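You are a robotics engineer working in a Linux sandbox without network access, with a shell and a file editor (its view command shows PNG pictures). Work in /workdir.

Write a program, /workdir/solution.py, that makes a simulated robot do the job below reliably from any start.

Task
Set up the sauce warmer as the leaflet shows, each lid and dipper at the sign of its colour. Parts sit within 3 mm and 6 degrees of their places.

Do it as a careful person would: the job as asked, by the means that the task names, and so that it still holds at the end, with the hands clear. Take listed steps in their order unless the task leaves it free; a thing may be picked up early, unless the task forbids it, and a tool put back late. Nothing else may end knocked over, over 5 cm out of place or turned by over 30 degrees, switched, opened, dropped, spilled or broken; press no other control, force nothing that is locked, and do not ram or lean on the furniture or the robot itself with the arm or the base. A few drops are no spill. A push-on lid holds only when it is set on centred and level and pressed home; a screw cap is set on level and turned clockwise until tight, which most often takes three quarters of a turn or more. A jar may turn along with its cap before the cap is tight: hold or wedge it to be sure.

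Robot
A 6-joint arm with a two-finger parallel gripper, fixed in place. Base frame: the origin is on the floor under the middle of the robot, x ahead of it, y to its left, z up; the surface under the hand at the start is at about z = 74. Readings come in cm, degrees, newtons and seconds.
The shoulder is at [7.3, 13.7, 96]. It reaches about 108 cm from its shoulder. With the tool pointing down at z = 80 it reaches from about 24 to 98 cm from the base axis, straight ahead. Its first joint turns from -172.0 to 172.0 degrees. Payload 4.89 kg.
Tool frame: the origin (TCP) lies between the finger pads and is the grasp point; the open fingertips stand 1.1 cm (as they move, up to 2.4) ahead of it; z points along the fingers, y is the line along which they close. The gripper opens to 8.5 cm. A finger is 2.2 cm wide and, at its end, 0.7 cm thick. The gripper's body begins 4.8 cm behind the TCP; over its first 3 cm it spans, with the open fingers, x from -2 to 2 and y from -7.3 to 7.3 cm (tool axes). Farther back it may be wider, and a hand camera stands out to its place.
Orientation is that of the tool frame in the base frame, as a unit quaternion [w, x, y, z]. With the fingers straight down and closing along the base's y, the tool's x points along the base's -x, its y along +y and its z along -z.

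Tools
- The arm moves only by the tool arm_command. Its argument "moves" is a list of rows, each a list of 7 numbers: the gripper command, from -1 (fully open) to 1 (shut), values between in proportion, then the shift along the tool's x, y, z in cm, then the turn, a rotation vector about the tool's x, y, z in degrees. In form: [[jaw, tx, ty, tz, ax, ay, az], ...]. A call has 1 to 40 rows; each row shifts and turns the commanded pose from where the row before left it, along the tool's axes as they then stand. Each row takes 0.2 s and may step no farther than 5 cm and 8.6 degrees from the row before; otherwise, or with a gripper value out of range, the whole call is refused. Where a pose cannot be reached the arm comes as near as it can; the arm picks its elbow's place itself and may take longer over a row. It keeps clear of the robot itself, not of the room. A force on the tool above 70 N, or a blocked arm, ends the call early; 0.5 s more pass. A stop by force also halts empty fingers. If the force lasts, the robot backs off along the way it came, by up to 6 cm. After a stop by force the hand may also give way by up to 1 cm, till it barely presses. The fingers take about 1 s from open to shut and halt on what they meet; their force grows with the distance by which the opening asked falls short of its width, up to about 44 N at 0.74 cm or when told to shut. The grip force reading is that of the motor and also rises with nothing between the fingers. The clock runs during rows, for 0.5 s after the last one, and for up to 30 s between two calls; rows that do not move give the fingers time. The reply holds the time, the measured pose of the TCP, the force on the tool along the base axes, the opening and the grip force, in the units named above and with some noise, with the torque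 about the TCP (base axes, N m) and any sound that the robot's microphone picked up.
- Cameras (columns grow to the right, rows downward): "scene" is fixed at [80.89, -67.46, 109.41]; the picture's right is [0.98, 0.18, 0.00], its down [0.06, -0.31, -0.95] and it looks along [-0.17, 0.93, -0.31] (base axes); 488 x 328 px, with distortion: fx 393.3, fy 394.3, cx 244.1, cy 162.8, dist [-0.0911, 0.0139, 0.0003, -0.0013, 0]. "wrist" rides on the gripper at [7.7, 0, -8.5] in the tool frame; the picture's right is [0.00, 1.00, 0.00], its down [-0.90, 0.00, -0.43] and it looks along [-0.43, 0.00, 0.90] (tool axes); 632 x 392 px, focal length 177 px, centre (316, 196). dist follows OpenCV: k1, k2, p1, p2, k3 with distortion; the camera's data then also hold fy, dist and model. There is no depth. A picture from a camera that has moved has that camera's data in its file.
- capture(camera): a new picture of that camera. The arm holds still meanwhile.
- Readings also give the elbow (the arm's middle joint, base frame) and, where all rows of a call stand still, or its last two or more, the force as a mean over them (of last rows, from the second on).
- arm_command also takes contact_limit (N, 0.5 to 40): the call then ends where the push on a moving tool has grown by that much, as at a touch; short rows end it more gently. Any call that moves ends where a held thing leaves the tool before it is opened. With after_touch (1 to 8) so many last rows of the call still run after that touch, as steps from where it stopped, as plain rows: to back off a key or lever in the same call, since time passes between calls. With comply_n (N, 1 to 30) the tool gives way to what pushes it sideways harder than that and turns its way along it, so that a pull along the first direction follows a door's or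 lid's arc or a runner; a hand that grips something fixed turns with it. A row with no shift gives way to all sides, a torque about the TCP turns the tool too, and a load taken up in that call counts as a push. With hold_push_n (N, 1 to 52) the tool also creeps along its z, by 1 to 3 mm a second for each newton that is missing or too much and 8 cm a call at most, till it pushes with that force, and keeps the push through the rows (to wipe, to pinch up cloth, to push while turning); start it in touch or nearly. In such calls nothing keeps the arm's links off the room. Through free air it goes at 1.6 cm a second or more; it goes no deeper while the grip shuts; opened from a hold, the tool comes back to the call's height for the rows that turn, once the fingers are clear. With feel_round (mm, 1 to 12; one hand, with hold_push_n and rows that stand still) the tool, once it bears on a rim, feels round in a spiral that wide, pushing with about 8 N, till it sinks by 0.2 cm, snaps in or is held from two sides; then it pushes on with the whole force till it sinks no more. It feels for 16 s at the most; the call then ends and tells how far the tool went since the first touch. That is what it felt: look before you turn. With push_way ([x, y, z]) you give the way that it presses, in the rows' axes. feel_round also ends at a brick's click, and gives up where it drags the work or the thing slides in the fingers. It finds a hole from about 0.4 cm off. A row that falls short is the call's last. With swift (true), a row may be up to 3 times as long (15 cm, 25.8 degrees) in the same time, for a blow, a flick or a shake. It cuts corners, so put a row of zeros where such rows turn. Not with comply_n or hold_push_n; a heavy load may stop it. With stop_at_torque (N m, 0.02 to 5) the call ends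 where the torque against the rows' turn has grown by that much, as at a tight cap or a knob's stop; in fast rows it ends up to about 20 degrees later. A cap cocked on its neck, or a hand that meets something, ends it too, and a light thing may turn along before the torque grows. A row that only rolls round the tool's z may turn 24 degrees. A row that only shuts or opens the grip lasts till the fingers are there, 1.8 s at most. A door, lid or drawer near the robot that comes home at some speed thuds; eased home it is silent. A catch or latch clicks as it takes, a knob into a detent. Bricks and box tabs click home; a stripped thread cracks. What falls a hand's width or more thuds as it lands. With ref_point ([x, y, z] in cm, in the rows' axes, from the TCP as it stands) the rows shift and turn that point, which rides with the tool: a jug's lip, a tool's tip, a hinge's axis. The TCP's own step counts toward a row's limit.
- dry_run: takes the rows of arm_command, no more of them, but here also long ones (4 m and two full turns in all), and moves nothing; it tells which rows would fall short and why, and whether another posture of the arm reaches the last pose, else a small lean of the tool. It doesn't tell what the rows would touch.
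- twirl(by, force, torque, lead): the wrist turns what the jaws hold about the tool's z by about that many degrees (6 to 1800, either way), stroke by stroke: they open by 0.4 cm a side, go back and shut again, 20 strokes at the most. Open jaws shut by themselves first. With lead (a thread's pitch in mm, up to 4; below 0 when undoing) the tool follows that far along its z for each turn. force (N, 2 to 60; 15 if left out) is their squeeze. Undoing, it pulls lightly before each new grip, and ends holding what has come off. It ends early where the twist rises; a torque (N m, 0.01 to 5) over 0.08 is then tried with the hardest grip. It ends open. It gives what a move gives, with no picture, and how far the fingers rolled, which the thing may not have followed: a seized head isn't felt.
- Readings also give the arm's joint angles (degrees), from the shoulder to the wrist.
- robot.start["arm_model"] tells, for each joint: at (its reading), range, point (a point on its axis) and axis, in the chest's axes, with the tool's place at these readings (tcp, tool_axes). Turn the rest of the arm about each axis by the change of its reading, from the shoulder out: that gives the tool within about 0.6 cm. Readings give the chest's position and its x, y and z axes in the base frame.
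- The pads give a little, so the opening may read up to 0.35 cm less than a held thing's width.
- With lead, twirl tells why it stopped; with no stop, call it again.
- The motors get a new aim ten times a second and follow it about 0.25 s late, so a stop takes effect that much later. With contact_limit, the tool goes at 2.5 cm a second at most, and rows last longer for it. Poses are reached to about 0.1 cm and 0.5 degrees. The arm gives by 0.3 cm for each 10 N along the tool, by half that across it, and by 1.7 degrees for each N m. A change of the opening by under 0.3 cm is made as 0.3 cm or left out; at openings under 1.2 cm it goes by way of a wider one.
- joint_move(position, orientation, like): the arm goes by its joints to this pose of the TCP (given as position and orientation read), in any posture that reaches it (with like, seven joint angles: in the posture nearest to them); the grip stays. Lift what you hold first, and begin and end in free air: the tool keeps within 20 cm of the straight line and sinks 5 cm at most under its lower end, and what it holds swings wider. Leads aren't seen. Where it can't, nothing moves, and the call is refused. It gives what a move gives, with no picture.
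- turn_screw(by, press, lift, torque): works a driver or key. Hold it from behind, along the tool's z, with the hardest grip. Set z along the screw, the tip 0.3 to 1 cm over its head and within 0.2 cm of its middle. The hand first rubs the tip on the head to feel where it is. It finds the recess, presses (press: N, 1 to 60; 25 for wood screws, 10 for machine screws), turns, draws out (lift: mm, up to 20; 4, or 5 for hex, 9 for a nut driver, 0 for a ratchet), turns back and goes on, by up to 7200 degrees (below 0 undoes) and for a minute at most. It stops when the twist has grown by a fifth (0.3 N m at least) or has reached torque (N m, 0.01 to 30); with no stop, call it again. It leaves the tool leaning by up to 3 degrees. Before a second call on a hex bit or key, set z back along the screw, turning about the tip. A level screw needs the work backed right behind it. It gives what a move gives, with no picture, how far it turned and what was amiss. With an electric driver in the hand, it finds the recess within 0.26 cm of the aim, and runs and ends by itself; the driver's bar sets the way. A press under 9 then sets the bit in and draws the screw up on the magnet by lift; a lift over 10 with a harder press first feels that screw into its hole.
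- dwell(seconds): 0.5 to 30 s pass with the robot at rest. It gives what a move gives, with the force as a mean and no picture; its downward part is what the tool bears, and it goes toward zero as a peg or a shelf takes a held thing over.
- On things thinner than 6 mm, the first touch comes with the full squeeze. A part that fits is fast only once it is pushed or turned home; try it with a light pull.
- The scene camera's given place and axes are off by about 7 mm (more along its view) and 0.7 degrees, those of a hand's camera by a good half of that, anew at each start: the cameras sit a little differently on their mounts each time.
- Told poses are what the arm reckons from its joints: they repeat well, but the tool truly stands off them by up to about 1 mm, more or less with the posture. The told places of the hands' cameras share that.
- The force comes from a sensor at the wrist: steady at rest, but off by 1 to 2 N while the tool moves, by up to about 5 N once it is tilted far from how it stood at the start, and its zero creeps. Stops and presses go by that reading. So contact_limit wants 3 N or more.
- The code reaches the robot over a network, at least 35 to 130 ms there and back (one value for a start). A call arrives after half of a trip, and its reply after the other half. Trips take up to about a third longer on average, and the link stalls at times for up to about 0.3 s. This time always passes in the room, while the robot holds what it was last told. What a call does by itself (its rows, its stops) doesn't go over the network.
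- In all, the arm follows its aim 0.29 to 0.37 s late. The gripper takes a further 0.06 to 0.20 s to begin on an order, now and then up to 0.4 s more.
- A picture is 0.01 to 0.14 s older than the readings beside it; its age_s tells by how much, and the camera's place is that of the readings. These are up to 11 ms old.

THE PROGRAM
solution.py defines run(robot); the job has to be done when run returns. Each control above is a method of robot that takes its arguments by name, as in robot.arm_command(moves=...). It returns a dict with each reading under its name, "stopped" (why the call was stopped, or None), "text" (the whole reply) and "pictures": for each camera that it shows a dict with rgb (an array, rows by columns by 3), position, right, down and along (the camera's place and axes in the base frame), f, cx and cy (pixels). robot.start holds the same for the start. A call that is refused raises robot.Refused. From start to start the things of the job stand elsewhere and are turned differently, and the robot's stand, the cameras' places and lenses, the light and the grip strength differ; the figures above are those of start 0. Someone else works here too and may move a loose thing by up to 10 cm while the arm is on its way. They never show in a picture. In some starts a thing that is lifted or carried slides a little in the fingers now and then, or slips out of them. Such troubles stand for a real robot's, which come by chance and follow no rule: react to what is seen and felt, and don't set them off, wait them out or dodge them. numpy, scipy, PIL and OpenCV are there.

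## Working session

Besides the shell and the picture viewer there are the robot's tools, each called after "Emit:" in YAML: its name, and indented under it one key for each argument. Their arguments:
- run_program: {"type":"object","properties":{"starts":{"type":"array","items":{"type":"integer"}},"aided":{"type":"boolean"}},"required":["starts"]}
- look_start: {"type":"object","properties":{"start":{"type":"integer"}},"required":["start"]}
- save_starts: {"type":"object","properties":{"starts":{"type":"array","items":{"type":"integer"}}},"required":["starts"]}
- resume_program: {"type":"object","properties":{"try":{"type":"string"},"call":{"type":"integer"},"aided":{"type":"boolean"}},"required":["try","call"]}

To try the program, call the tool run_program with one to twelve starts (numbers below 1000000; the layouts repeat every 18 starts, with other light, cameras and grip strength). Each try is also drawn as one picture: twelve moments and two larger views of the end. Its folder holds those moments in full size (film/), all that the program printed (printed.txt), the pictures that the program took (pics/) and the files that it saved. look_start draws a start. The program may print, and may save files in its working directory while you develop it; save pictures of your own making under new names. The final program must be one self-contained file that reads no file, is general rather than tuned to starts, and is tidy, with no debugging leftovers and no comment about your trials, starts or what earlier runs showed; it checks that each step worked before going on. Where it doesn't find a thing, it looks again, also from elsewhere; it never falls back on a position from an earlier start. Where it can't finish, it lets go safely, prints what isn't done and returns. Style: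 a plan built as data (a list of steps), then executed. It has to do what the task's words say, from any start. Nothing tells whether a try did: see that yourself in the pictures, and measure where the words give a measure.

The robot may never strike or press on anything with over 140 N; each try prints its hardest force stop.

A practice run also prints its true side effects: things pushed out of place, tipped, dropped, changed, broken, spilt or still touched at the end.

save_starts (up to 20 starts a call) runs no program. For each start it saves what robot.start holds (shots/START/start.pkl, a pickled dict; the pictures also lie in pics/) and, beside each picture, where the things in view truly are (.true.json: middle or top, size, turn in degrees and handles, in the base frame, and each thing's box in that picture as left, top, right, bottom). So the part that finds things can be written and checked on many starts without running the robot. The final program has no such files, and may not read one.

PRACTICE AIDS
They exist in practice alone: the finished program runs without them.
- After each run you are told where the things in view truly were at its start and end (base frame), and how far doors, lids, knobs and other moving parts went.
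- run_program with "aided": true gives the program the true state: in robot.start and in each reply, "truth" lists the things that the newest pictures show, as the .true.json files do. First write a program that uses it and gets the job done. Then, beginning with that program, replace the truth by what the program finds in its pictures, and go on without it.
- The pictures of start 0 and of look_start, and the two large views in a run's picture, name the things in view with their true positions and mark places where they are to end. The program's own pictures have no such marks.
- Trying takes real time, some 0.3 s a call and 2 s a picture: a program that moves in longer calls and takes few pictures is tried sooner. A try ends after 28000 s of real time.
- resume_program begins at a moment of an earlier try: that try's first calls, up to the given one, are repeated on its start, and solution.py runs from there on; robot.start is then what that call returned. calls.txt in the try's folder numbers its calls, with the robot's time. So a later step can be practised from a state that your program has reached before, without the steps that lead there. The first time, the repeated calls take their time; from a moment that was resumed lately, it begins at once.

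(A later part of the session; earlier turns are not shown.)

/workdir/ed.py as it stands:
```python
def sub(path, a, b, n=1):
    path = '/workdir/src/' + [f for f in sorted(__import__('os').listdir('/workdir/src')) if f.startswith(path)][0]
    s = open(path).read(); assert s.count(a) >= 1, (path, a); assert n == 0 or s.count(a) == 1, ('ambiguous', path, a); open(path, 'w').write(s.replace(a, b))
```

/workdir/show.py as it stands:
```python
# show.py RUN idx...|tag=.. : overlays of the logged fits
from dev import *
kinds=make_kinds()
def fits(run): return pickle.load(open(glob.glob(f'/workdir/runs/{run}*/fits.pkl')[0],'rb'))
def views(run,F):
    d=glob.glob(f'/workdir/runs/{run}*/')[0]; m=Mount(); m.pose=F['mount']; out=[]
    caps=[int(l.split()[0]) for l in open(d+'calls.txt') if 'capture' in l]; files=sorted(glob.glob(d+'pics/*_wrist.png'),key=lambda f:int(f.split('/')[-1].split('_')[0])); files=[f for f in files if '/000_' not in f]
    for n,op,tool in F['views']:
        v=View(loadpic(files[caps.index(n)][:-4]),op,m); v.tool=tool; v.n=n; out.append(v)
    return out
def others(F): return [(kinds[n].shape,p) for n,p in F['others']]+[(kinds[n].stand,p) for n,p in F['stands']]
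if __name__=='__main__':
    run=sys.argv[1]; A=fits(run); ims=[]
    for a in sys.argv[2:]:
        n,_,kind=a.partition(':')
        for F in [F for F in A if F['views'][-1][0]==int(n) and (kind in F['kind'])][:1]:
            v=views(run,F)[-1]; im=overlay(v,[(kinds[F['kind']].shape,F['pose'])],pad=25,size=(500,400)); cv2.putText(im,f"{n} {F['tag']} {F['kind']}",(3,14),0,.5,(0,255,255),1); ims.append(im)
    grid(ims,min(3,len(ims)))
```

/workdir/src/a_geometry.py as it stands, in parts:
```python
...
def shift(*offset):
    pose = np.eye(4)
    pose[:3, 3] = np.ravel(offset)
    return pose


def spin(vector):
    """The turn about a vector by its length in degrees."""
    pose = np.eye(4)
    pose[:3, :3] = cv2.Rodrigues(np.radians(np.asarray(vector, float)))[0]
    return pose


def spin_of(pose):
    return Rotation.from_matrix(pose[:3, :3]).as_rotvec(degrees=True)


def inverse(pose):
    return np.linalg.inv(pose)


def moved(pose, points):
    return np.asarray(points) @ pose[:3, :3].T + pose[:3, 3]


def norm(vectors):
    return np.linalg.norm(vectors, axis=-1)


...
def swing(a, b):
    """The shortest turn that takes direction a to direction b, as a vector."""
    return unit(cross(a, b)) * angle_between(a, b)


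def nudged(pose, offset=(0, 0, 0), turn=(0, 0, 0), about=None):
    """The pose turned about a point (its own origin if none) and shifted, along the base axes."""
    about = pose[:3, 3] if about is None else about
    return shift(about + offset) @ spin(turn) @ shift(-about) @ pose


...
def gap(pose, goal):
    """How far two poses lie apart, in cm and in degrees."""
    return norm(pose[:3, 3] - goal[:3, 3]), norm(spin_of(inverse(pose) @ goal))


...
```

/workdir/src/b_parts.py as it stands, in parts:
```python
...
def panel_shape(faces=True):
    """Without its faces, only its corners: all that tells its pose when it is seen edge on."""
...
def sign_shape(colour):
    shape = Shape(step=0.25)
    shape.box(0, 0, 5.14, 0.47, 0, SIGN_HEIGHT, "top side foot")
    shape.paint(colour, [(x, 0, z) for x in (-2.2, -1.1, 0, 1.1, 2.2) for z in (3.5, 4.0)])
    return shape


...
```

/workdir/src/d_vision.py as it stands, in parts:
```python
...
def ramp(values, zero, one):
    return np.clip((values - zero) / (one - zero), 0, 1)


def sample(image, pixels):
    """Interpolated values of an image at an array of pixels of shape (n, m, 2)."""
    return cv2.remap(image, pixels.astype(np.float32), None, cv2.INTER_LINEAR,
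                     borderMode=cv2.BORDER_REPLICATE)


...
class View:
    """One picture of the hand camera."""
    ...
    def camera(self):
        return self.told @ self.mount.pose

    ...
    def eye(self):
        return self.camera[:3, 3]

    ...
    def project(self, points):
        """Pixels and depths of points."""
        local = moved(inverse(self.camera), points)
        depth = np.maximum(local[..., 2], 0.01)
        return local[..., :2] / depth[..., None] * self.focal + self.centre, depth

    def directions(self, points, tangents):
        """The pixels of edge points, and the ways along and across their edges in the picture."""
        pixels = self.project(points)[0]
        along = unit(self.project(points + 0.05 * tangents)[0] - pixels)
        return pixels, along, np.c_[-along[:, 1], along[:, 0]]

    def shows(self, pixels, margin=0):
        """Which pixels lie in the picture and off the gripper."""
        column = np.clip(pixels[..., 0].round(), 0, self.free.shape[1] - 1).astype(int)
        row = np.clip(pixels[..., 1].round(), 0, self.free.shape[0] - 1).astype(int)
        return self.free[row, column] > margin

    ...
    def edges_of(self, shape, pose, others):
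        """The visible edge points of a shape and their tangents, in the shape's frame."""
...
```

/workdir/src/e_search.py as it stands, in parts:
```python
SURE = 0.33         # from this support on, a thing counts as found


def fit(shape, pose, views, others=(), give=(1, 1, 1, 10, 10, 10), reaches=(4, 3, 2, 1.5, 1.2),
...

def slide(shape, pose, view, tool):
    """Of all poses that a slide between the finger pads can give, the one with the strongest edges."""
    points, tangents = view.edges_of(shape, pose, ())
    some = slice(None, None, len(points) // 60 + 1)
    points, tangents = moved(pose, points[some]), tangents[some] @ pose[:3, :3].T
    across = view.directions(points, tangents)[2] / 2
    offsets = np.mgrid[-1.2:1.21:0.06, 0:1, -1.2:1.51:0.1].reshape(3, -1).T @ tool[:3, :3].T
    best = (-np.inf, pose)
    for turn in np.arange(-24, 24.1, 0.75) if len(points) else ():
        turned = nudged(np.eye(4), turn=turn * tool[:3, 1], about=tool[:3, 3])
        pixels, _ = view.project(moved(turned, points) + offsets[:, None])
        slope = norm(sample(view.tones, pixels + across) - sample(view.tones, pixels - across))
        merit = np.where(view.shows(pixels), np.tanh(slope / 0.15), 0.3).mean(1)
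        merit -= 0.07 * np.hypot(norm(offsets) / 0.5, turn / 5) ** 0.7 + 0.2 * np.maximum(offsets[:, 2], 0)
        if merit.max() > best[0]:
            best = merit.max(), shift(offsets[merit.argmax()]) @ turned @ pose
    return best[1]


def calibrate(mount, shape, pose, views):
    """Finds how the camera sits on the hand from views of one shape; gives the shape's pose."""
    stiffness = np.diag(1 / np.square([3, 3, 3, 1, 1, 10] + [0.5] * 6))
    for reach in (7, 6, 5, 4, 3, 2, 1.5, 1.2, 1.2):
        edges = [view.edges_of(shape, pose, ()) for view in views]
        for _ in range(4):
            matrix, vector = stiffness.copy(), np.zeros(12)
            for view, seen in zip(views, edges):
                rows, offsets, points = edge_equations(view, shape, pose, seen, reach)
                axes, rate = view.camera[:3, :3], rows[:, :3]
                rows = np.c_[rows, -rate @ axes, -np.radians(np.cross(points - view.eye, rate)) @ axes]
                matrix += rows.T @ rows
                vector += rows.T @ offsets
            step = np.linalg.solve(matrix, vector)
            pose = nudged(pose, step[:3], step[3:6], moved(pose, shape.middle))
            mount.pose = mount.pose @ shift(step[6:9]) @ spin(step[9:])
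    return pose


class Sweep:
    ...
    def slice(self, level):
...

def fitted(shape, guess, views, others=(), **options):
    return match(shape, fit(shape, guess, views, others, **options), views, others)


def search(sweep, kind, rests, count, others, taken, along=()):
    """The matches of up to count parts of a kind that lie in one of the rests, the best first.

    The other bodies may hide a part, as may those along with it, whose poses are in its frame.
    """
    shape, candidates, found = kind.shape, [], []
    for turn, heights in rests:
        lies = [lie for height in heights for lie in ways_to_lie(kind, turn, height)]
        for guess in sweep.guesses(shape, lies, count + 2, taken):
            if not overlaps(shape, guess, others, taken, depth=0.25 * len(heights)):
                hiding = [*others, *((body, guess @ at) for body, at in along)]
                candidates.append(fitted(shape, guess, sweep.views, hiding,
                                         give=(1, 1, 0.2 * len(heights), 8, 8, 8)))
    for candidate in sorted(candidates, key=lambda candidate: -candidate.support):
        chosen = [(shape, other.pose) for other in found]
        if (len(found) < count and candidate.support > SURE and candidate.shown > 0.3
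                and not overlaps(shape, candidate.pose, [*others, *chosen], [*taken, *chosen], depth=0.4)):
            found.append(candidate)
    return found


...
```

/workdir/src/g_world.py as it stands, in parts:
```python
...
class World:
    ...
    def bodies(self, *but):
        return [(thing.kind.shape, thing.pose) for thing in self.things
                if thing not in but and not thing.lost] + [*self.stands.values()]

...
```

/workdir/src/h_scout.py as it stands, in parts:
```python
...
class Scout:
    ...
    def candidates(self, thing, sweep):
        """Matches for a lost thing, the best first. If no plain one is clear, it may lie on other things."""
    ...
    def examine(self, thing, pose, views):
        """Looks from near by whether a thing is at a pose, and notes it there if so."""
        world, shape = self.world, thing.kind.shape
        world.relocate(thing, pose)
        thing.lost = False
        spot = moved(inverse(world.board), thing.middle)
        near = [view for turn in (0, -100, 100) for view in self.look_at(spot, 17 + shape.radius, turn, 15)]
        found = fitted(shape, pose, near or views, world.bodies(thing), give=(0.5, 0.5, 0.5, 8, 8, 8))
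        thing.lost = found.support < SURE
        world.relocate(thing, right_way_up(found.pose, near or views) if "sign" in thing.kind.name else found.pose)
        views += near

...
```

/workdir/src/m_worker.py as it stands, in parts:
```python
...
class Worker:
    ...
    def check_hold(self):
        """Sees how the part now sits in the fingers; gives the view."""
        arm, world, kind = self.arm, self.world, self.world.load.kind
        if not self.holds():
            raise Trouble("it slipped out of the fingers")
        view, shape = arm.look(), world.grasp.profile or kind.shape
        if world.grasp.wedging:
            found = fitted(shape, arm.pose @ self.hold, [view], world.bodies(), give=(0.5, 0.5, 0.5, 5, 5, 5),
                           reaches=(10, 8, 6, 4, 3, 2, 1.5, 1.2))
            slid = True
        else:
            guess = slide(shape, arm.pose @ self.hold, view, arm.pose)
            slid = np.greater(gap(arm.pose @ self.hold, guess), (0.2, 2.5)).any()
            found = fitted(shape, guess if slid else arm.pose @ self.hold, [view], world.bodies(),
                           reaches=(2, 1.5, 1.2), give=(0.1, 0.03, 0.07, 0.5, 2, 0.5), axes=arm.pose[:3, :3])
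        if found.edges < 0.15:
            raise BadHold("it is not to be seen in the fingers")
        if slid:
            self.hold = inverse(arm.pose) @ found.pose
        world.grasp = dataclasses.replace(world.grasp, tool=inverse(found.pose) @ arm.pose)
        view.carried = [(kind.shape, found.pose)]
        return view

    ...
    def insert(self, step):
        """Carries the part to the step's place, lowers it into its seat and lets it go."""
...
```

View /workdir/v/b.png

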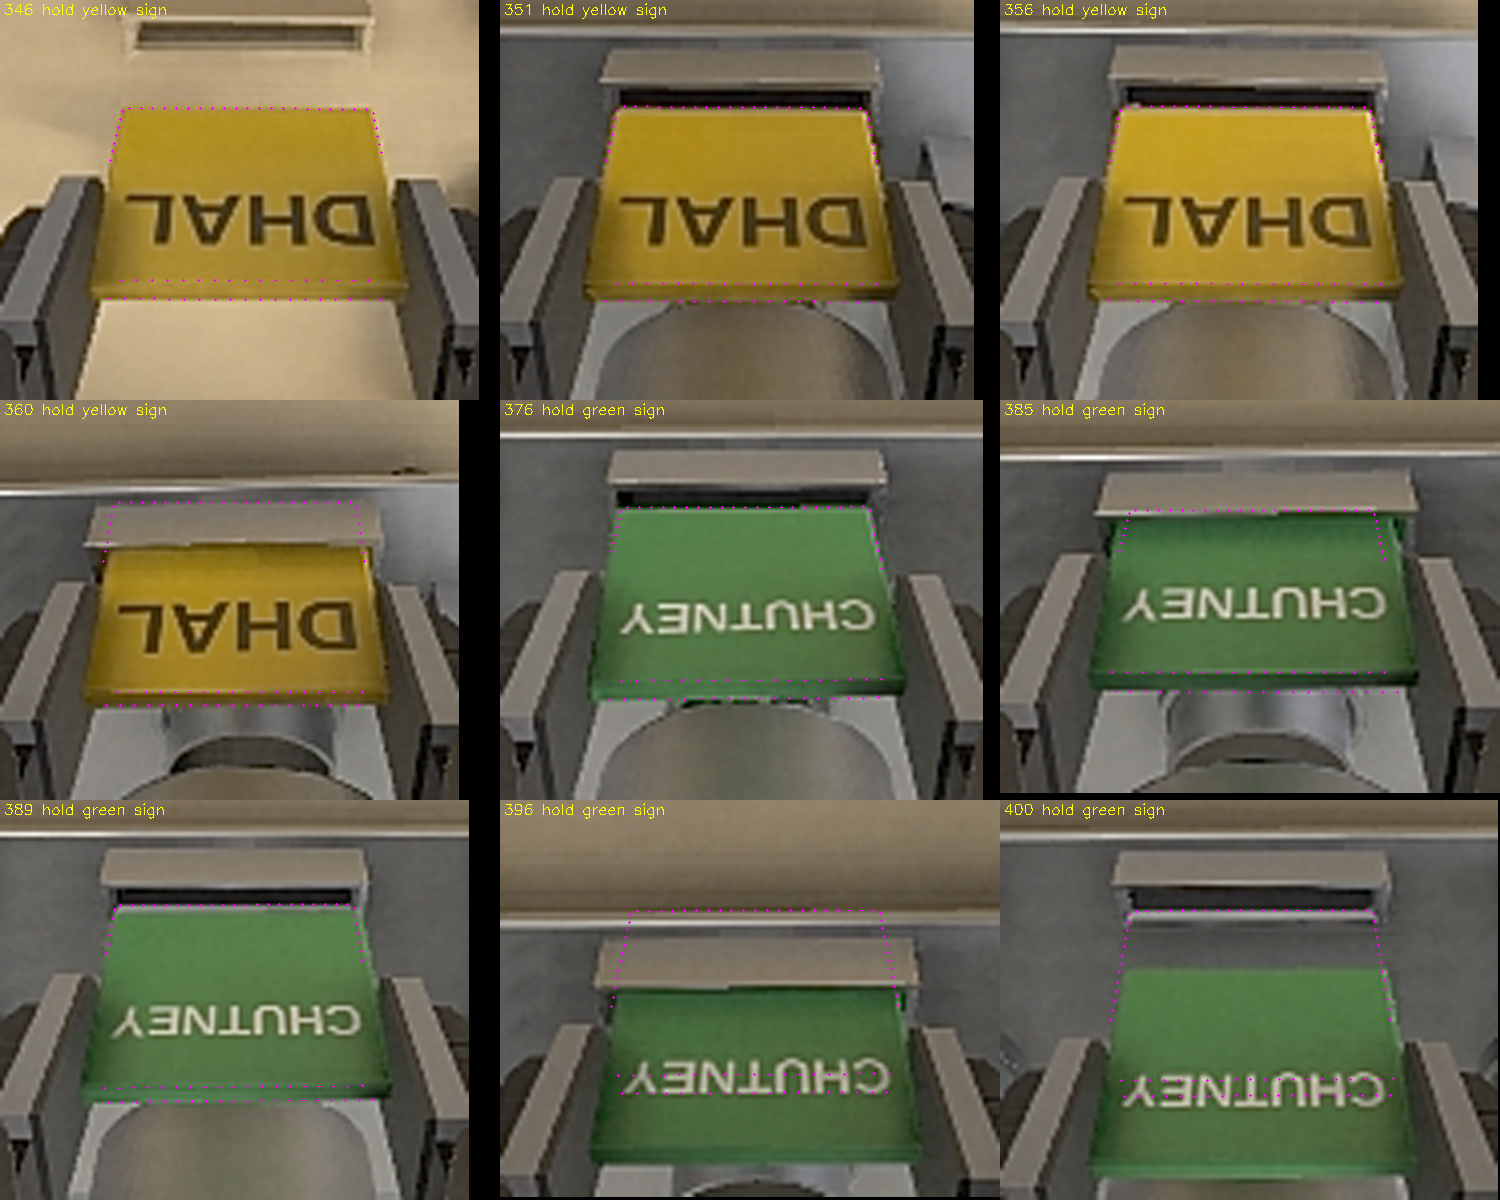

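View /workdir/v/a.png

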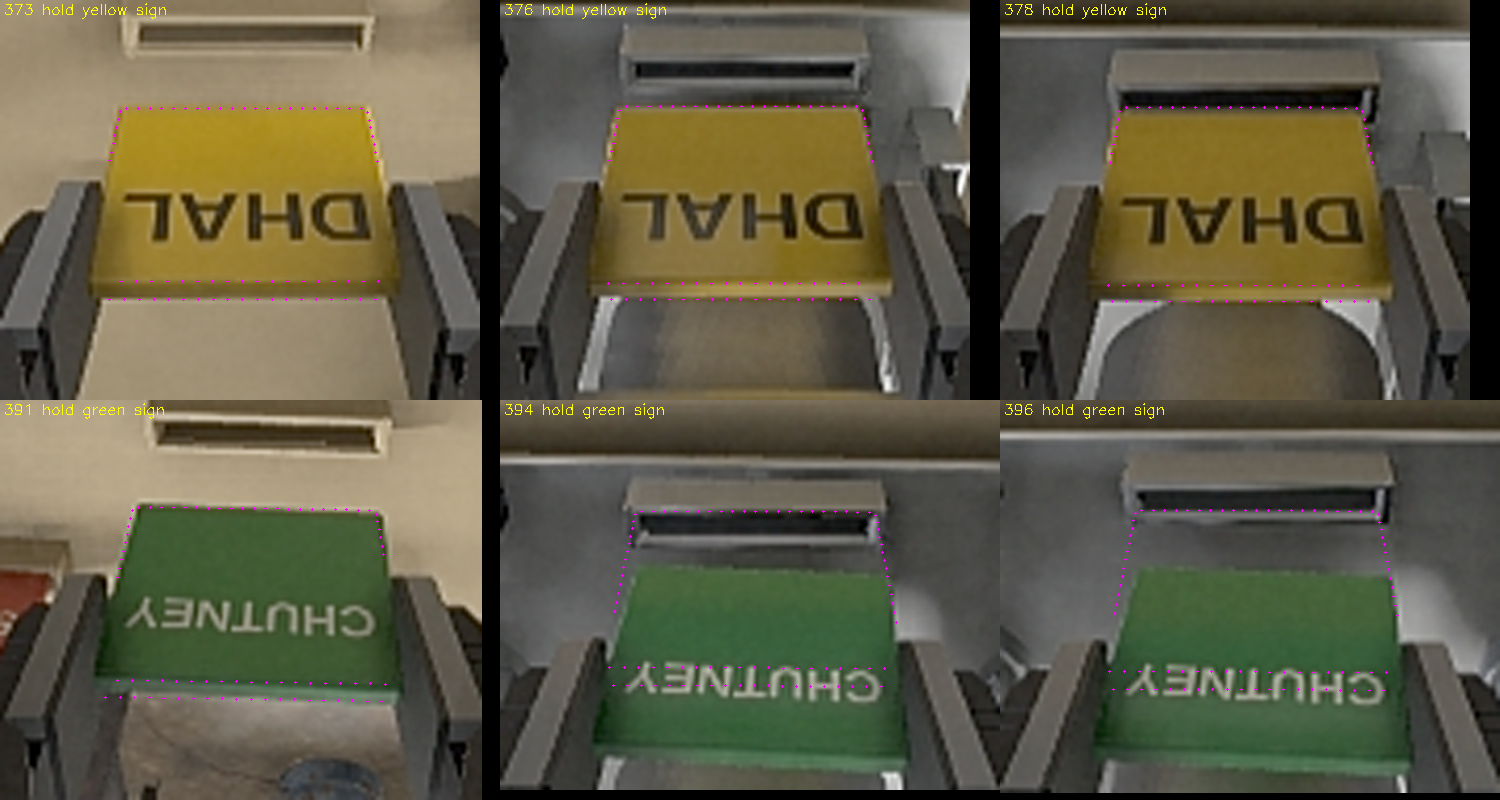

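```bash
cd /workdir; cat > /tmp/e.py <<'EOF'
import sys; sys.path.insert(0,'/workdir')
from ed import sub
s=open('/workdir/src/e_search.py').read()
a=s.index("def slide("); b=s.index("def calibrate(")
s=s[:a]+'''def slides(shape, pose, view, tool, others):
    """Of all poses that a slide between the finger pads can give, a few with strong edges."""
    points, tangents = view.edges_of(shape, pose, others)
    if not len(points):
        return []
    some = slice(None, None, len(points) // 60 + 1)
    points, tangents = moved(pose, points[some]), tangents[some] @ pose[:3, :3].T
    across = view.directions(points, tangents)[2] / 2
    grid = np.mgrid[-1.2:1.21:0.06, 0:1, -1.2:1.51:0.1][:, :, 0].T
    offsets, turns, merits = grid.reshape(-1, 3) @ tool[:3, :3].T, [], []
    for angle in np.arange(-24, 24.1, 0.75):
        turns.append(nudged(np.eye(4), turn=angle * tool[:3, 1], about=tool[:3, 3]))
        pixels, _ = view.project(moved(turns[-1], points) + offsets[:, None])
        slope = norm(sample(view.tones, pixels + across) - sample(view.tones, pixels - across))
        merits.append(np.where(view.shows(pixels), np.tanh(slope / 0.1), 0.3).mean(1)
                      - SLIDE_DOUBT * np.hypot(norm(offsets) / 0.5, angle / 5) ** 0.7)
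    merits = np.reshape(merits, (-1, *grid.shape[:2]))
    peaks = np.where(merits == ndimage.maximum_filter(merits, (9, 5, 7)), merits, -1).ravel()
    return [shift(offsets[index % len(offsets)]) @ turns[index // len(offsets)] @ pose
            for index in np.argsort(-peaks)[:4]]


def fit_in_hand(shape, pose, view, tool, others):
    """The match of a part in the fingers, and whether it has slid there from a pose."""
    def merit(found):
        offset, turn = gap(inverse(tool) @ found.pose @ inverse(pose) @ tool, np.eye(4))
        return found.edges * (1 + found.colours) / 2 - SLIDE_DOUBT * np.hypot(offset / 0.5, turn / 5) ** 0.7
    stayed, *slid = (fitted(shape, guess, [view], others, give=(0.1, 0.05, 0.07, 1.5, 2, 1.5),
                            reaches=(2, 1.5, 1.2), axes=tool[:3, :3])
                     for guess in [pose, *slides(shape, pose, view, tool, others)])
    best = max(slid, key=merit, default=stayed)
    return (best, True) if merit(best) > merit(stayed) + 0.02 else (stayed, False)


'''+s[b:]
s=s.replace("SURE = 0.33         # from this support on, a thing counts as found\n","SURE = 0.33         # from this support on, a thing counts as found\nSLIDE_DOUBT = 0.04  # how much better a small slide in the fingers has to explain a picture\n")
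s=s.replace('''def search(sweep''','''def fit_at_rest(shape, guess, views, others, give):
    """The match of a part that may be shifted by give and tilted; if all but upright, it is upright."""
    found = fitted(shape, guess, views, others, give=(*give, 8, 8, 8))
    tilt = swing(found.pose[:3, 2], Z)
    if np.radians(norm(tilt)) * shape.radius > 0.35:
        return found
    upright = nudged(found.pose, turn=tilt, about=moved(found.pose, shape.middle))
    return fitted(shape, upright, views, others, give=(*give, 0.1, 0.1, 8), reaches=(2, 1.5, 1.2))


def search(sweep''')
s=s.replace('''                candidates.append(fitted(shape, guess, sweep.views, hiding,
                                         give=(1, 1, 0.2 * len(heights), 8, 8, 8)))''','''                candidates.append(fit_at_rest(shape, guess, sweep.views, hiding, (1, 1, 0.2 * len(heights))))''')
# fitted is needed before
i=s.index("def fitted("); j=s.index("def fit_at_rest(")
f=s[i:j]; s=s[:i]+s[j:]; s=s.replace("def slides(",f+"def slides(")
open('/workdir/src/e_search.py','w').write(s)
sub('h_', "found = fitted(shape, pose, near or views, world.bodies(thing), give=(0.5, 0.5, 0.5, 8, 8, 8))", "found = fit_at_rest(shape, pose, near or views, world.bodies(thing), (0.5, 0.5, 0.5))")
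sub('m_', '''            guess = slide(shape, arm.pose @ self.hold, view, arm.pose)
            slid = np.greater(gap(arm.pose @ self.hold, guess), (0.2, 2.5)).any()
            found = fitted(shape, guess if slid else arm.pose @ self.hold, [view], world.bodies(),
                           reaches=(2, 1.5, 1.2), give=(0.1, 0.03, 0.07, 0.5, 2, 0.5), axes=arm.pose[:3, :3])
''', '''            found, slid = fit_in_hand(shape, arm.pose @ self.hold, view, arm.pose, world.bodies())
''')
sub('b_', "for z in (3.5, 4.0)])", "for z in (4.0, 3.5, 1.6)])")
EOF
python3 /tmp/e.py; cat > t23.py <<'EOF'
from show import *
rng=np.random.default_rng(0); edge_on=panel_shape(False)
run=sys.argv[1]; lo,hi=int(sys.argv[2]),int(sys.argv[3]); hold=None; last=None
for F in fits(run):
    n=F['views'][0][0]
    if F['tag']!='hold' or not lo<=n<=hi or F['kind']=='plate': continue
    v=views(run,F)[0]; shape=edge_on if F['kind']=='panel' else kinds[F['kind']].shape; T=v.tool; R=T[:3,:3]; O=others(F)
    if F['step']!=last or n>lastn+7: hold=inverse(T)@F['before']
    last=F['step']; lastn=n; b=T@hold; t=time.time()
    f,slid=fit_in_hand(shape,b,v,T,O); t=time.time()-t
    def d(p,q): D=inverse(T)@p@inverse(q)@T; return f"{((p-q)[:3,3]@R)} {spin_of(D).round(1)}"
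    s=f"{n} {F['kind'][:12]:12s} {'SLID' if slid else 'hold'} e{f.edges:.2f} c{f.colours:.1f} {d(f.pose,b)} |"
    if slid: hold=inverse(T)@f.pose
    for k in range(3):
        off=rng.uniform(-1,1,3)*(.7,0,.9); a=rng.uniform(-10,10); p=T@shift(off)@spin(a*Y)@inverse(T)@f.pose
        g,sl=fit_in_hand(shape,p,v,T,O); e=(g.pose-f.pose)[:3,3]@R; s+=f" {e[0]:.2f},{e[2]:.2f},{(spin_of(g.pose@inverse(f.pose))@R)[1]:.0f}"+('!' if norm(e)>.25 else '')
    print(s.replace('0.','.'),flush=True)
EOF
(OMP_NUM_THREADS=1 python3 t23.py 031_start4 0 402 > /tmp/a.txt 2>&1 &  OMP_NUM_THREADS=1 python3 t23.py 031_start0 230 400 > /tmp/b.txt 2>&1; wait); cat /tmp/a.txt /tmp/b.txt | sed 's/  */ /g'
```

```text
59 candle hold e.89 c1.0 [-. .01 .02] [-.7 -.6 -. ] | .01,-.01,-0 -.03,.03,-0 .01,-.01,0
62 candle hold e.78 c1.0 [.02 .02 .04] [-.8 -.6 . ] | -.13,.14,-1 .16,-.40,-1! .00,-.00,0
64 candle hold e.86 c1.0 [.02 .01 .02] [-.9 -.3 . ] | -.01,.01,-0 .00,-.01,-0 -.01,-.00,-0
76 candle SLID e.73 c1.0 [ .02 .03 -.19] [-.3 -2.1 -. ] | -.05,.07,-0 -.09,.13,-1 -.02,.02,-0
79 candle hold e.64 c1.0 [.01 .04 .01] [-.4 .2 -. ] | -.07,.11,-0 -.05,.08,-0 -.05,.07,-0
81 candle hold e.66 c1.0 [ .02 .01 -.01] [-.5 .2 -. ] | .04,-.04,1 .01,-.00,0 -.02,.05,0
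88 candle hold e.63 c1.0 [ .04 .02 -.01] [-.3 .7 -. ] | -.02,.01,-0 .03,-.02,0 -.00,.02,0
90 candle hold e.67 c1.0 [ .03 .02 -.01] [-.2 .8 -. ] | .00,.02,0 -.01,.04,0 -.00,.02,0
103 candle hold e.66 c1.0 [-.05 . .02] [ .3 -.3 . ] | .00,-.05,-0 -.01,-.09,-1 .03,-.18,-1
106 candle hold e.61 c1.0 [-. -. .01] [ .6 -.2 -. ] | -.02,.02,-0 -.00,-.00,-0 .02,-.03,0
108 candle hold e.70 c1.0 [-.02 -. . ] [ .5 -.3 . ] | .02,-.03,-0 -.03,.03,-0 .01,-.02,-0
124 panel hold e.30 c1.0 [ .01 -. -.01] [ . -.4 -. ] | .07,.09,1 -.01,.20,1 -.03,.21,1
127 panel SLID e.45 c1.0 [ .07 -. .01] [ . .1 -. ] | .00,-.02,-0 .02,.01,0 -.05,.05,-0
129 panel hold e.44 c1.0 [-.01 . . ] [-. -.1 . ] | -.03,.04,-0 .23,-.14,1! .20,-.10,1
144 panel hold e.36 c1.0 [ .01 -. -.01] [ . .1 -. ] | .10,-.09,0 .76,.62,7! .02,-.02,0
147 panel hold e.39 c1.0 [-. . -.01] [-. .1 . ] | .01,-.11,-0 .85,-.09,5! -.68,-.37,-5!
149 panel hold e.39 c1.0 [-.01 . -.01] [-. .2 -. ] | -.57,-.36,-4! .36,-.24,1! -.08,.12,0
182 pot hold e.73 c1.0 [.01 .03 .08] [ . -.2 . ] | .12,-.06,1 -.03,.02,-0 .06,-.03,0
185 pot SLID e.80 c1.0 [-.01 .04 .07] [-.1 -.6 -. ] | -.01,.01,-0 -.00,.00,-0 .09,-.05,1
187 pot hold e.81 c1.0 [-. . .02] [-.2 -.1 -. ] | .00,-.00,0 .13,-.08,1 .13,-.07,2
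199 pot hold e.81 c1.0 [ . -.01 .03] [ .3 -.8 . ] | -.02,.02,-0 -.02,.01,-0 -.02,.01,-0
202 pot hold e.78 c1.0 [.02 .06 .05] [-.1 -.5 . ] | .00,.00,-0 -.02,.02,-1 .02,-.02,-0
204 pot hold e.79 c1.0 [-.01 .04 .01] [-.1 -.5 . ] | -.01,.00,-0 -.01,.01,-1 .25,-.17,1!
219 pot hold e.74 c1.0 [-.05 .03 .03] [-.1 -.6 . ] | .01,-.01,-0 .01,-.01,-0 -.00,.00,-0
222 pot hold e.78 c1.0 [. .04 .02] [-.3 -.2 -. ] | -.08,.07,-0 .10,-.06,1 .11,-.06,1
224 pot hold e.80 c1.0 [.05 .04 .02] [-.4 -.1 -. ] | -.02,.01,-1 .02,-.01,0 -.02,.01,-0
236 yellow lid hold e.78 c1.0 [-.01 .05 .01] [-1. -1.4 -. ] | -.01,.01,-0 .00,-.01,0 -.00,.00,-0
239 yellow lid hold e.76 c1.0 [-.03 .02 -.01] [-.5 -1.4 -. ] | .02,-.03,0 -.01,.01,-0 -.00,.00,-0
241 yellow lid hold e.78 c1.0 [-.03 .01 -.01] [-.3 -1.4 -. ] | -.00,-.00,-0 -.01,.01,-0 .01,-.02,0
254 green lid hold e.79 c1.0 [.05 .04 .07] [-.7 -.8 -. ] | -.03,.05,-0 -.02,.03,-0 -.03,.05,-0
257 green lid hold e.69 c1.0 [.08 .05 .08] [-.9 -.9 -. ] | -.02,.03,-0 -.04,.07,-0 -.04,.06,-0
259 green lid hold e.80 c1.0 [.06 .06 .06] [-1. -1. -.] | -.01,.02,-0 -.01,.03,-0 -.02,.03,-0
271 red lid SLID e.68 c1.0 [-.16 .01 .28] [ .9 -.7 . ] | .00,-.01,0 .03,-.05,0 -.00,.01,0
274 red lid hold e.76 c1.0 [ .02 -.02 -.08] [.3 .1 . ] | .06,-.10,0 .03,-.05,0 .03,-.05,0
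276 red lid hold e.82 c1.0 [ .03 -.01 -.11] [.3 .2 . ] | .04,-.07,0 .03,-.05,0 .03,-.06,0
279 red lid hold e.73 c1.0 [-.03 .02 -.12] [-.4 -.5 -. ] | -.01,-.00,-0 .04,-.05,0 .05,-.08,-0
290 yellow dippe hold e.69 c1.0 [.04 .1 .01] [-.3 .3 -.1] | -.13,.31,-0! -.13,.30,-0! -.37,.75,1!
293 yellow dippe hold e.74 c1.0 [-.13 .05 .02] [-.4 -1.2 -.4] | -.01,-.01,-0 -.09,.34,1! -.12,.42,1!
295 yellow dippe SLID e.76 c1.0 [-.14 .11 .11] [-.4 -1. -.4] | -.10,.36,1! -.20,.40,1! -.04,.18,0
307 green dipper hold e.73 c1.0 [ .03 .07 -.01] [-.1 .6 -.4] | -.22,.32,1! -.18,.24,1! -.18,.20,1!
310 green dipper hold e.68 c1.0 [-.06 .02 -.01] [-.1 .2 -.4] | -.27,.05,-0! -.32,.05,-1! -.06,-.49,-2!
312 green dipper hold e.78 c1.0 [-.08 .06 -.02] [-.4 -. -.5] | -.00,-.01,-0 -.04,.10,1 -.29,.65,2!
325 red dipper hold e.61 c1.0 [-.19 .07 . ] [-.5 -1.1 -.1] | .22,.26,4! .02,-.10,-0 .30,-.67,1!
328 red dipper hold e.74 c1.0 [.08 .13 .02] [-.9 .5 . ] | -.23,.11,-1! .11,-.16,1 -.33,.21,-1!
330 red dipper hold e.73 c1.0 [-.04 .1 . ] [-.6 -.5 -.3] | -.28,.90,3! .01,-.16,-1 -.00,-.05,-0
346 yellow sign hold e.82 c1.0 [-.07 -.03 .01] [ .4 -1.1 -.2] | .06,-.13,-1 -.05,.10,1 .02,-.06,-1
349 yellow sign hold e.83 c1.0 [-. .01 -.02] [ .1 .2 -.1] | -.15,.27,1! .08,-.16,-1 .08,-.17,-1
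351 yellow sign hold e.81 c1.0 [ .04 -.02 -.02] [.3 1. . ] | -.36,.34,-1! .10,-.20,-1 .03,-.06,-0
354 yellow sign hold e.86 c1.0 [ . . -.01] [.1 .1 .1] | .30,-.28,1! .37,-.42,0! .06,-.14,-1
356 yellow sign hold e.79 c1.0 [ .07 .01 -.01] [ .1 1.1 -.2] | -.57,.73,1! .49,-.05,8! -.39,.40,-1!
360 yellow sign hold e.72 c1.0 [ .02 -. -.04] [ .3 2.1 -.5] | -.03,.27,4! .63,-.52,3! -.11,.28,3!
371 green sign hold e.75 c1.0 [-.14 -.07 -. ] [ 1.1 -1.5 -.4] | -.07,.12,1 .04,-.09,-1 .09,-.20,-1
374 green sign hold e.72 c1.0 [-.11 -.07 -.01] [ 1.2 -1.4 -.4] | .02,-.06,-1 -.02,.04,1 -.09,.18,2
376 green sign hold e.74 c1.0 [-.08 -.05 -.02] [ .9 -.9 -.8] | .08,-.17,-1 -.03,.05,0 .04,-.11,-1
379 green sign hold e.71 c1.0 [ .04 -.09 -.02] [ 1.5 1.5 -.4] | .01,-.00,0 .16,.15,6 -.02,.06,1
381 green sign hold e.76 c1.0 [-.08 -.05 -.01] [ 1. -.9 -.7] | .03,-.08,-1 -.02,.03,0 -.01,.03,0
385 green sign hold e.75 c1.0 [-.02 -.01 -.05] [ .3 1.8 -.4] | 1.07,-.94,4! .37,-.13,5! -.27,.37,1!
387 green sign hold e.83 c1.0 [-.06 -.02 -.03] [ .5 1.3 -1. ] | -.11,.24,2! .09,-.15,-1 -.00,.00,0
389 green sign hold e.78 c1.0 [ .09 .04 -.07] [-.2 3.1 -.5] | -.13,.29,3! .07,-.11,0 -.18,.39,4!
396 green sign hold e.65 c1.0 [-.04 -.02 -.06] [ .5 1.7 -.6] | .20,.06,5 1.43,-.81,23! .36,-.09,6!
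398 green sign SLID e.78 c1.0 [-. -.02 .02] [ .4 5.4 -.4] | -.05,.10,1 -.04,.09,1 -.01,.02,0
400 green sign hold e.80 c1.0 [ .01 .03 -. ] [-.3 .5 . ] | -.02,.04,0 .04,-.07,-0 -.04,.09,1
235 yellow lid hold e.76 c1.0 [-.04 -.04 -.05] [ .9 .2 -. ] | .02,-.04,0 .03,-.05,0 .02,-.04,0
238 yellow lid hold e.67 c1.0 [-.05 .01 -.06] [ .7 -.2 . ] | .01,-.03,0 .02,-.04,0 .01,-.02,0
240 yellow lid hold e.80 c1.0 [-.06 .03 -.04] [ .6 -.3 . ] | -.00,-.00,-0 .01,-.03,0 .01,-.01,0
243 yellow lid hold e.77 c1.0 [-.13 .02 -.1 ] [ . -2. -.] | -1.05,.62,-8! -.14,.13,-0 .00,-.02,0
254 green lid hold e.73 c1.0 [-. .03 .02] [-.2 .8 . ] | -.04,.04,-0 -.01,-.00,0 -.03,.03,-0
257 green lid hold e.65 c1.0 [.03 .02 .09] [ .1 -.3 -. ] | -.02,.02,-0 -.03,.04,-0 -.00,.03,0
259 green lid hold e.63 c1.0 [-. .02 .05] [-.3 -1.4 .1] | -.06,.04,-1 -.06,.07,-1 .01,.00,0
273 red lid hold e.77 c1.0 [-.05 -.11 -. ] [ 1. -.8 . ] | .00,-.01,0 -.02,.03,-0 -.02,.03,-0
276 red lid SLID e.69 c.6 [ . -.01 .61] [ . -.4 -. ] | -.02,.02,-0 -.01,.02,-0 .01,-.01,0
278 red lid hold e.75 c.7 [ .04 .01 -.01] [ . -.1 . ] | -.00,.00,0 -.01,.02,-0 -.01,.01,-0
290 yellow dippe hold e.75 c1.0 [-.01 -.03 .12] [ .5 .8 -.1] | -.31,.62,-0! .18,-.23,-3! -.03,.46,2!
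293 yellow dippe hold e.73 c1.0 [ .01 -.02 -.2 ] [ .4 -1.9 -. ] | .29,-.56,-3! -.14,.20,-0 -.13,.18,-0
305 yellow dippe hold e.50 c.8 [ .15 -.05 .06] [ .8 1. -.5] | -.17,.24,0! -.14,.24,0! -.08,.33,1!
308 yellow dippe SLID e.43 c1.0 [.42 .01 .24] [-.1 2.3 .1] | -.10,.07,-0 -.24,-.04,-2! .81,-.35,7!
320 yellow dippe SLID e.74 c1.0 [-.26 . .24] [-.2 .8 -.5] | -.11,.24,0! -.21,.59,1! -.04,.10,0
323 yellow dippe hold e.70 c1.0 [-.11 -.02 -.02] [ .4 -.5 1.5] | .06,-.23,-1 .25,-.54,0! .23,-.52,0!
325 yellow dippe hold e.73 c1.0 [-.11 -.04 -.02] [ .5 -.5 1. ] | -.01,.04,0 -.04,.17,1 .10,-.19,0
327 yellow dippe hold e.67 c1.0 [ .06 -. .01] [.3 .5 1.1] | -.19,.53,1! -.25,-.14,-2! -.26,-.09,-2!
338 green dipper SLID e.66 c1.0 [.12 .05 .13] [-.4 .2 -.3] | -.04,.18,1 .04,-.30,-1! .03,-.23,-1
341 green dipper hold e.72 c1.0 [-.19 -.02 .02] [ .7 -1.3 .6] | .28,.17,2! .20,-.41,1! .39,.12,3!
343 green dipper hold e.72 c1.0 [-.17 .05 .01] [ .3 -1.1 .6] | -.21,.55,2! -.02,.05,0 -.15,.43,1!
355 red dipper hold e.70 c1.0 [-.06 .01 . ] [ .2 -.3 .5] | -.08,.18,0 -.41,.20,-1! -.70,.34,-4!
358 red dipper SLID e.69 c1.0 [-.4 . -.24] [ .2 -2.1 1. ] | -.13,.33,1! -.14,.46,1! -.04,.78,3!
360 red dipper hold e.69 c1.0 [-.03 .03 . ] [-.3 .1 -.4] | .15,.03,1 -.20,.48,1! -.12,.30,1!
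373 yellow sign hold e.85 c1.0 [-.12 -.06 .02] [ .8 -1.2 -.1] | .07,-.15,-1 .04,-.08,-0 -.23,.45,3!
376 yellow sign hold e.81 c1.0 [ .08 -.04 .02] [ .6 1.5 -.2] | -.07,.18,1 -.09,.23,2 .16,-.33,-4!
378 yellow sign hold e.77 c1.0 [ .18 -.01 .03] [ .1 2.1 -. ] | .05,-.11,-1 -.05,.14,2 -.05,.12,1
391 green sign hold e.81 c1.0 [-.09 .12 -.03] [-1.9 .3 .9] | -.00,.01,0 -.16,.29,2! -.09,.17,1
394 green sign hold e.74 c1.0 [-.06 .11 -.04] [-1.6 1.2 1. ] | -.01,.01,0 -.17,.35,3! -.07,.13,1
396 green sign hold e.80 c1.0 [-.08 .12 -.05] [-1.8 .7 .4] | -.07,.15,1 -.05,.11,1 .07,-.22,-2
```

```bash
cd /workdir; cat > t24.py <<'EOF'
from show import *
edge_on=panel_shape(False)
MODE=[0]
def measure(self, points, tangents, reach):
    (pixels, along, across), depth = self.directions(points, tangents), self.project(points)[1]
    steps = np.arange(-round(2 * reach) - 2, round(2 * reach) + 3) / 2
    lines = pixels[:, None] + steps[:, None] * across[:, None]
    before, middle, after = (sample(self.tones, lines + side * along[:, None]) for side in (-1.2, 0, 1.2))
    profile = (before + middle + after) / 3
    slope = norm(profile[:, 2:] - profile[:, :-2])
    drift = norm(after - before)[:, 1:-1] / 2.4
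    steps = steps[1:-1]
    clear = ramp(slope, 0.02, 0.1) * ramp(drift / (slope + 1e-6), 0.55, 0.25)
    sharp=slope
    if MODE[0]:
        p=np.exp(profile*MODE[0]); sharp=norm(p[:, 2:] - p[:, :-2])
    peak = (sharp[:, 1:-1] >= sharp[:, 2:]) & (sharp[:, 1:-1] > sharp[:, :-2])
    merit = peak * (clear * np.sqrt(slope) * np.exp(-(steps / reach) ** 2))[:, 1:-1]
    rows, best = np.arange(len(points)), merit.argmax(1) + 1
    a, b, c = (sharp[rows, best + k] for k in (-1, 0, 1))
    offset = steps[best] + 0.25 * np.clip((a - c) / np.minimum(a - 2 * b + c, -1e-9), -1, 1)
    rate = np.c_[across * self.focal, -(across * (pixels - self.centre)).sum(1)] / depth[:, None]
    return offset, clear[rows, best] * (merit.max(1) > 0), rate @ self.camera[:3, :3].T
View.measure=measure
if __name__=='__main__':
  run=sys.argv[1]; groups=[]; last=None
  for F in fits(run):
    n=F['views'][0][0]
    if F['tag']!='hold' or F['kind']=='plate' or n>int(sys.argv[2]): continue
    if F['step']!=last or n>lastn+7: groups.append([])
    last=F['step']; lastn=n; groups[-1].append((F,views(run,F)[0]))
  for G in groups:
    F,v=G[0]; hold=inverse(v.tool)@F['before']; shape=edge_on if F['kind']=='panel' else kinds[F['kind']].shape; s=f"{F['views'][0][0]} {F['kind'][:12]:12s}"
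    for m in (0,1,2):
        MODE[0]=m; P=[];E=[]
        for F,v in G[:5]:
            f=fitted(shape,v.tool@hold,[v],others(F),give=(0.1,0.05,0.07,1.5,2,1.5),reaches=(2,1.5,1.2),axes=v.tool[:3,:3]); P.append((inverse(v.tool)@f.pose-hold)[:3,3]); E.append(f.edges)
        P=np.array(P); s+=f" | e{np.mean(E):.2f} x{P[:,0].mean():+.2f} ±{np.ptp(P,axis=0)[:2]*100//1}"
    print(s.replace('0.','.'))
EOF
(OMP_NUM_THREADS=1 python3 t24.py 031_start4 390 > /tmp/a.txt 2>&1 &  OMP_NUM_THREADS=1 python3 t24.py 031_start0 400 > /tmp/b.txt 2>&1; wait); cat /tmp/a.txt /tmp/b.txt | sed 's/  */ /g'
```

```text
59 candle | e.84 x+.01 ±[1. 1.] | e.84 x+.01 ±[1. 1.] | e.84 x+.01 ±[2. 1.]
76 candle | e.65 x-.02 ±[5. 1.] | e.64 x-.03 ±[2. 1.] | e.64 x-.04 ±[2. 1.]
103 candle | e.66 x-.02 ±[4. .] | e.66 x-.02 ±[3. .] | e.66 x-.02 ±[3. .]
124 panel | e.39 x+.02 ±[1. .] | e.42 x+.02 ±[. .] | e.42 x+.01 ±[1. .]
144 panel | e.38 x-.00 ±[1. .] | e.38 x-.01 ±[. .] | e.40 x-.02 ±[. .]
182 pot | e.76 x+.01 ±[. 1.] | e.76 x+.04 ±[1. .] | e.76 x+.07 ±[3. 1.]
199 pot | e.79 x+.00 ±[3. 6.] | e.79 x+.02 ±[3. 5.] | e.79 x+.03 ±[2. 5.]
219 pot | e.77 x+.00 ±[9. 1.] | e.77 x+.03 ±[1. 1.] | e.76 x+.05 ±[11. 1.]
236 yellow lid | e.77 x-.02 ±[1. 4.] | e.78 x-.02 ±[2. 3.] | e.78 x-.02 ±[3. 3.]
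254 green lid | e.76 x+.06 ±[2. 2.] | e.75 x+.06 ±[1. 2.] | e.74 x+.06 ±[1. 2.]
271 red lid | e.72 x-.06 ±[5. 6.] | e.72 x-.06 ±[6. 6.] | e.72 x-.07 ±[8. 6.]
290 yellow dippe | e.71 x-.05 ±[17. 5.] | e.71 x-.07 ±[2. 5.] | e.71 x-.09 ±[2. 5.]
307 green dipper | e.73 x-.04 ±[1. 4.] | e.71 x-.05 ±[1. 6.] | e.71 x-.05 ±[1. 3.]
325 red dipper | e.69 x-.05 ±[26. 6.] | e.70 x-.04 ±[22. 8.] | e.71 x-.04 ±[18. 1.]
346 yellow sign | e.82 x+.01 ±[14. 4.] | e.83 x-.00 ±[8. 4.] | e.83 x-.02 ±[5. 5.]
371 green sign | e.74 x-.07 ±[18. 3.] | e.73 x-.08 ±[17. 3.] | e.73 x-.08 ±[19. 2.]
59 candle | e.80 x-.01 ±[6. 2.] | e.80 x-.00 ±[4. 2.] | e.80 x-.00 ±[2. 1.]
76 candle | e.70 x+.05 ±[9. 4.] | e.70 x+.05 ±[8. 3.] | e.70 x+.05 ±[7. 3.]
93 candle | e.85 x-.03 ±[6. 4.] | e.85 x-.03 ±[5. 4.] | e.85 x-.02 ±[4. 4.]
111 panel | e.39 x+.04 ±[6. .] | e.39 x+.03 ±[2. .] | e.37 x+.02 ±[2. .]
138 panel | e.45 x+.00 ±[14. .] | e.44 x-.00 ±[19. .] | e.41 x+.00 ±[19. .]
179 pot | e.80 x-.04 ±[5. 5.] | e.80 x-.02 ±[4. 5.] | e.79 x-.00 ±[3. 6.]
196 pot | e.78 x-.01 ±[1. 1.] | e.79 x+.00 ±[3. 2.] | e.79 x+.01 ±[5. 2.]
217 pot | e.77 x+.08 ±[13. .] | e.79 x+.08 ±[1. .] | e.79 x+.09 ±[9. .]
235 yellow lid | e.75 x-.07 ±[9. 6.] | e.75 x-.07 ±[9. 6.] | e.74 x-.07 ±[9. 5.]
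254 green lid | e.67 x+.01 ±[3. 1.] | e.68 x+.00 ±[3. 1.] | e.67 x-.01 ±[2. 1.]
273 red lid | e.46 x+.00 ±[19. 13.] | e.44 x+.01 ±[14. 12.] | e.44 x+.01 ±[14. 12.]
290 yellow dippe | e.74 x-.00 ±[1. .] | e.76 x-.02 ±[1. 3.] | e.76 x-.03 ±[3. 2.]
305 yellow dippe | e.42 x+.19 ±[7. 4.] | e.45 x+.20 ±[8. 1.] | e.45 x+.22 ±[9. .]
320 yellow dippe | e.66 x-.03 ±[ 8. 12.] | e.68 x-.05 ±[12. 1.] | e.68 x-.07 ±[16. 6.]
338 green dipper | e.67 x+.00 ±[11. 15.] | e.69 x+.01 ±[ 9. 12.] | e.68 x+.04 ±[ 1. 11.]
355 red dipper | e.67 x-.10 ±[6. 1.] | e.67 x-.11 ±[6. 1.] | e.67 x-.12 ±[6. 2.]
373 yellow sign | e.81 x+.04 ±[3. 4.] | e.79 x+.05 ±[22. 2.] | e.78 x+.03 ±[11. 1.]
391 green sign | e.78 x-.08 ±[3. 1.] | e.78 x-.07 ±[2. .] | e.76 x-.06 ±[2. .]
```

```bash
cd /workdir; cat > t25.py <<'EOF'
from show import *
ims=[]
for run,ns in (('031_start0',(373,376,378)),('031_start4',(371,374,379))):
    V={F['views'][0][0]:views(run,F)[0] for F in fits(run) if F['tag']=='hold' and F['views'][0][0] in ns}
    for n in ns:
        im=V[n].rgb[185:290,250:380,::-1]; im=cv2.resize(im,None,fx=4,fy=4,interpolation=cv2.INTER_NEAREST)
        for y in range(0,420,40): im[y,::6]=(255,0,255)
        ims.append(im); print(n,V[n].rgb[200:216,316].tolist())
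grid(ims,3)
EOF
python3 t25.py
```

```text
373 [[130, 111, 79], [128, 107, 65], [135, 108, 46], [144, 113, 29], [146, 112, 19], [148, 114, 18], [147, 112, 16], [144, 109, 13], [142, 108, 11], [142, 109, 12], [142, 109, 13], [140, 107, 13], [139, 105, 13], [140, 107, 14], [138, 105, 14], [137, 103, 13]]
376 [[29, 25, 17], [40, 30, 8], [105, 86, 44], [106, 83, 25], [106, 82, 18], [106, 82, 18], [108, 84, 19], [106, 81, 16], [105, 81, 16], [105, 80, 16], [106, 82, 17], [105, 80, 17], [105, 81, 17], [103, 79, 17], [102, 78, 17], [102, 78, 16]]
378 [[4, 2, 1], [41, 34, 22], [72, 58, 26], [96, 75, 25], [98, 74, 16], [98, 74, 13], [98, 74, 13], [100, 75, 14], [102, 76, 14], [103, 77, 14], [103, 78, 16], [103, 78, 17], [102, 77, 16], [101, 74, 14], [99, 73, 11], [99, 73, 12]]
371 [[196, 163, 115], [196, 167, 119], [208, 195, 146], [64, 77, 27], [62, 95, 43], [60, 100, 46], [59, 99, 46], [57, 96, 44], [54, 94, 42], [51, 92, 42], [52, 95, 43], [49, 92, 40], [50, 93, 41], [50, 93, 41], [47, 90, 38], [49, 90, 38]]
374 [[34, 34, 34], [30, 33, 28], [19, 31, 14], [74, 100, 65], [58, 94, 47], [56, 95, 45], [55, 95, 45], [55, 93, 43], [55, 94, 43], [54, 93, 44], [57, 96, 46], [55, 94, 44], [55, 94, 44], [53, 93, 42], [54, 93, 42], [54, 92, 41]]
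379 [[111, 109, 106], [24, 27, 21], [5, 19, 1], [71, 99, 62], [53, 90, 42], [50, 89, 40], [51, 89, 40], [52, 89, 41], [51, 88, 41], [54, 89, 43], [55, 91, 44], [52, 88, 40], [51, 87, 42], [52, 88, 42], [51, 86, 41], [51, 86, 40]]
```

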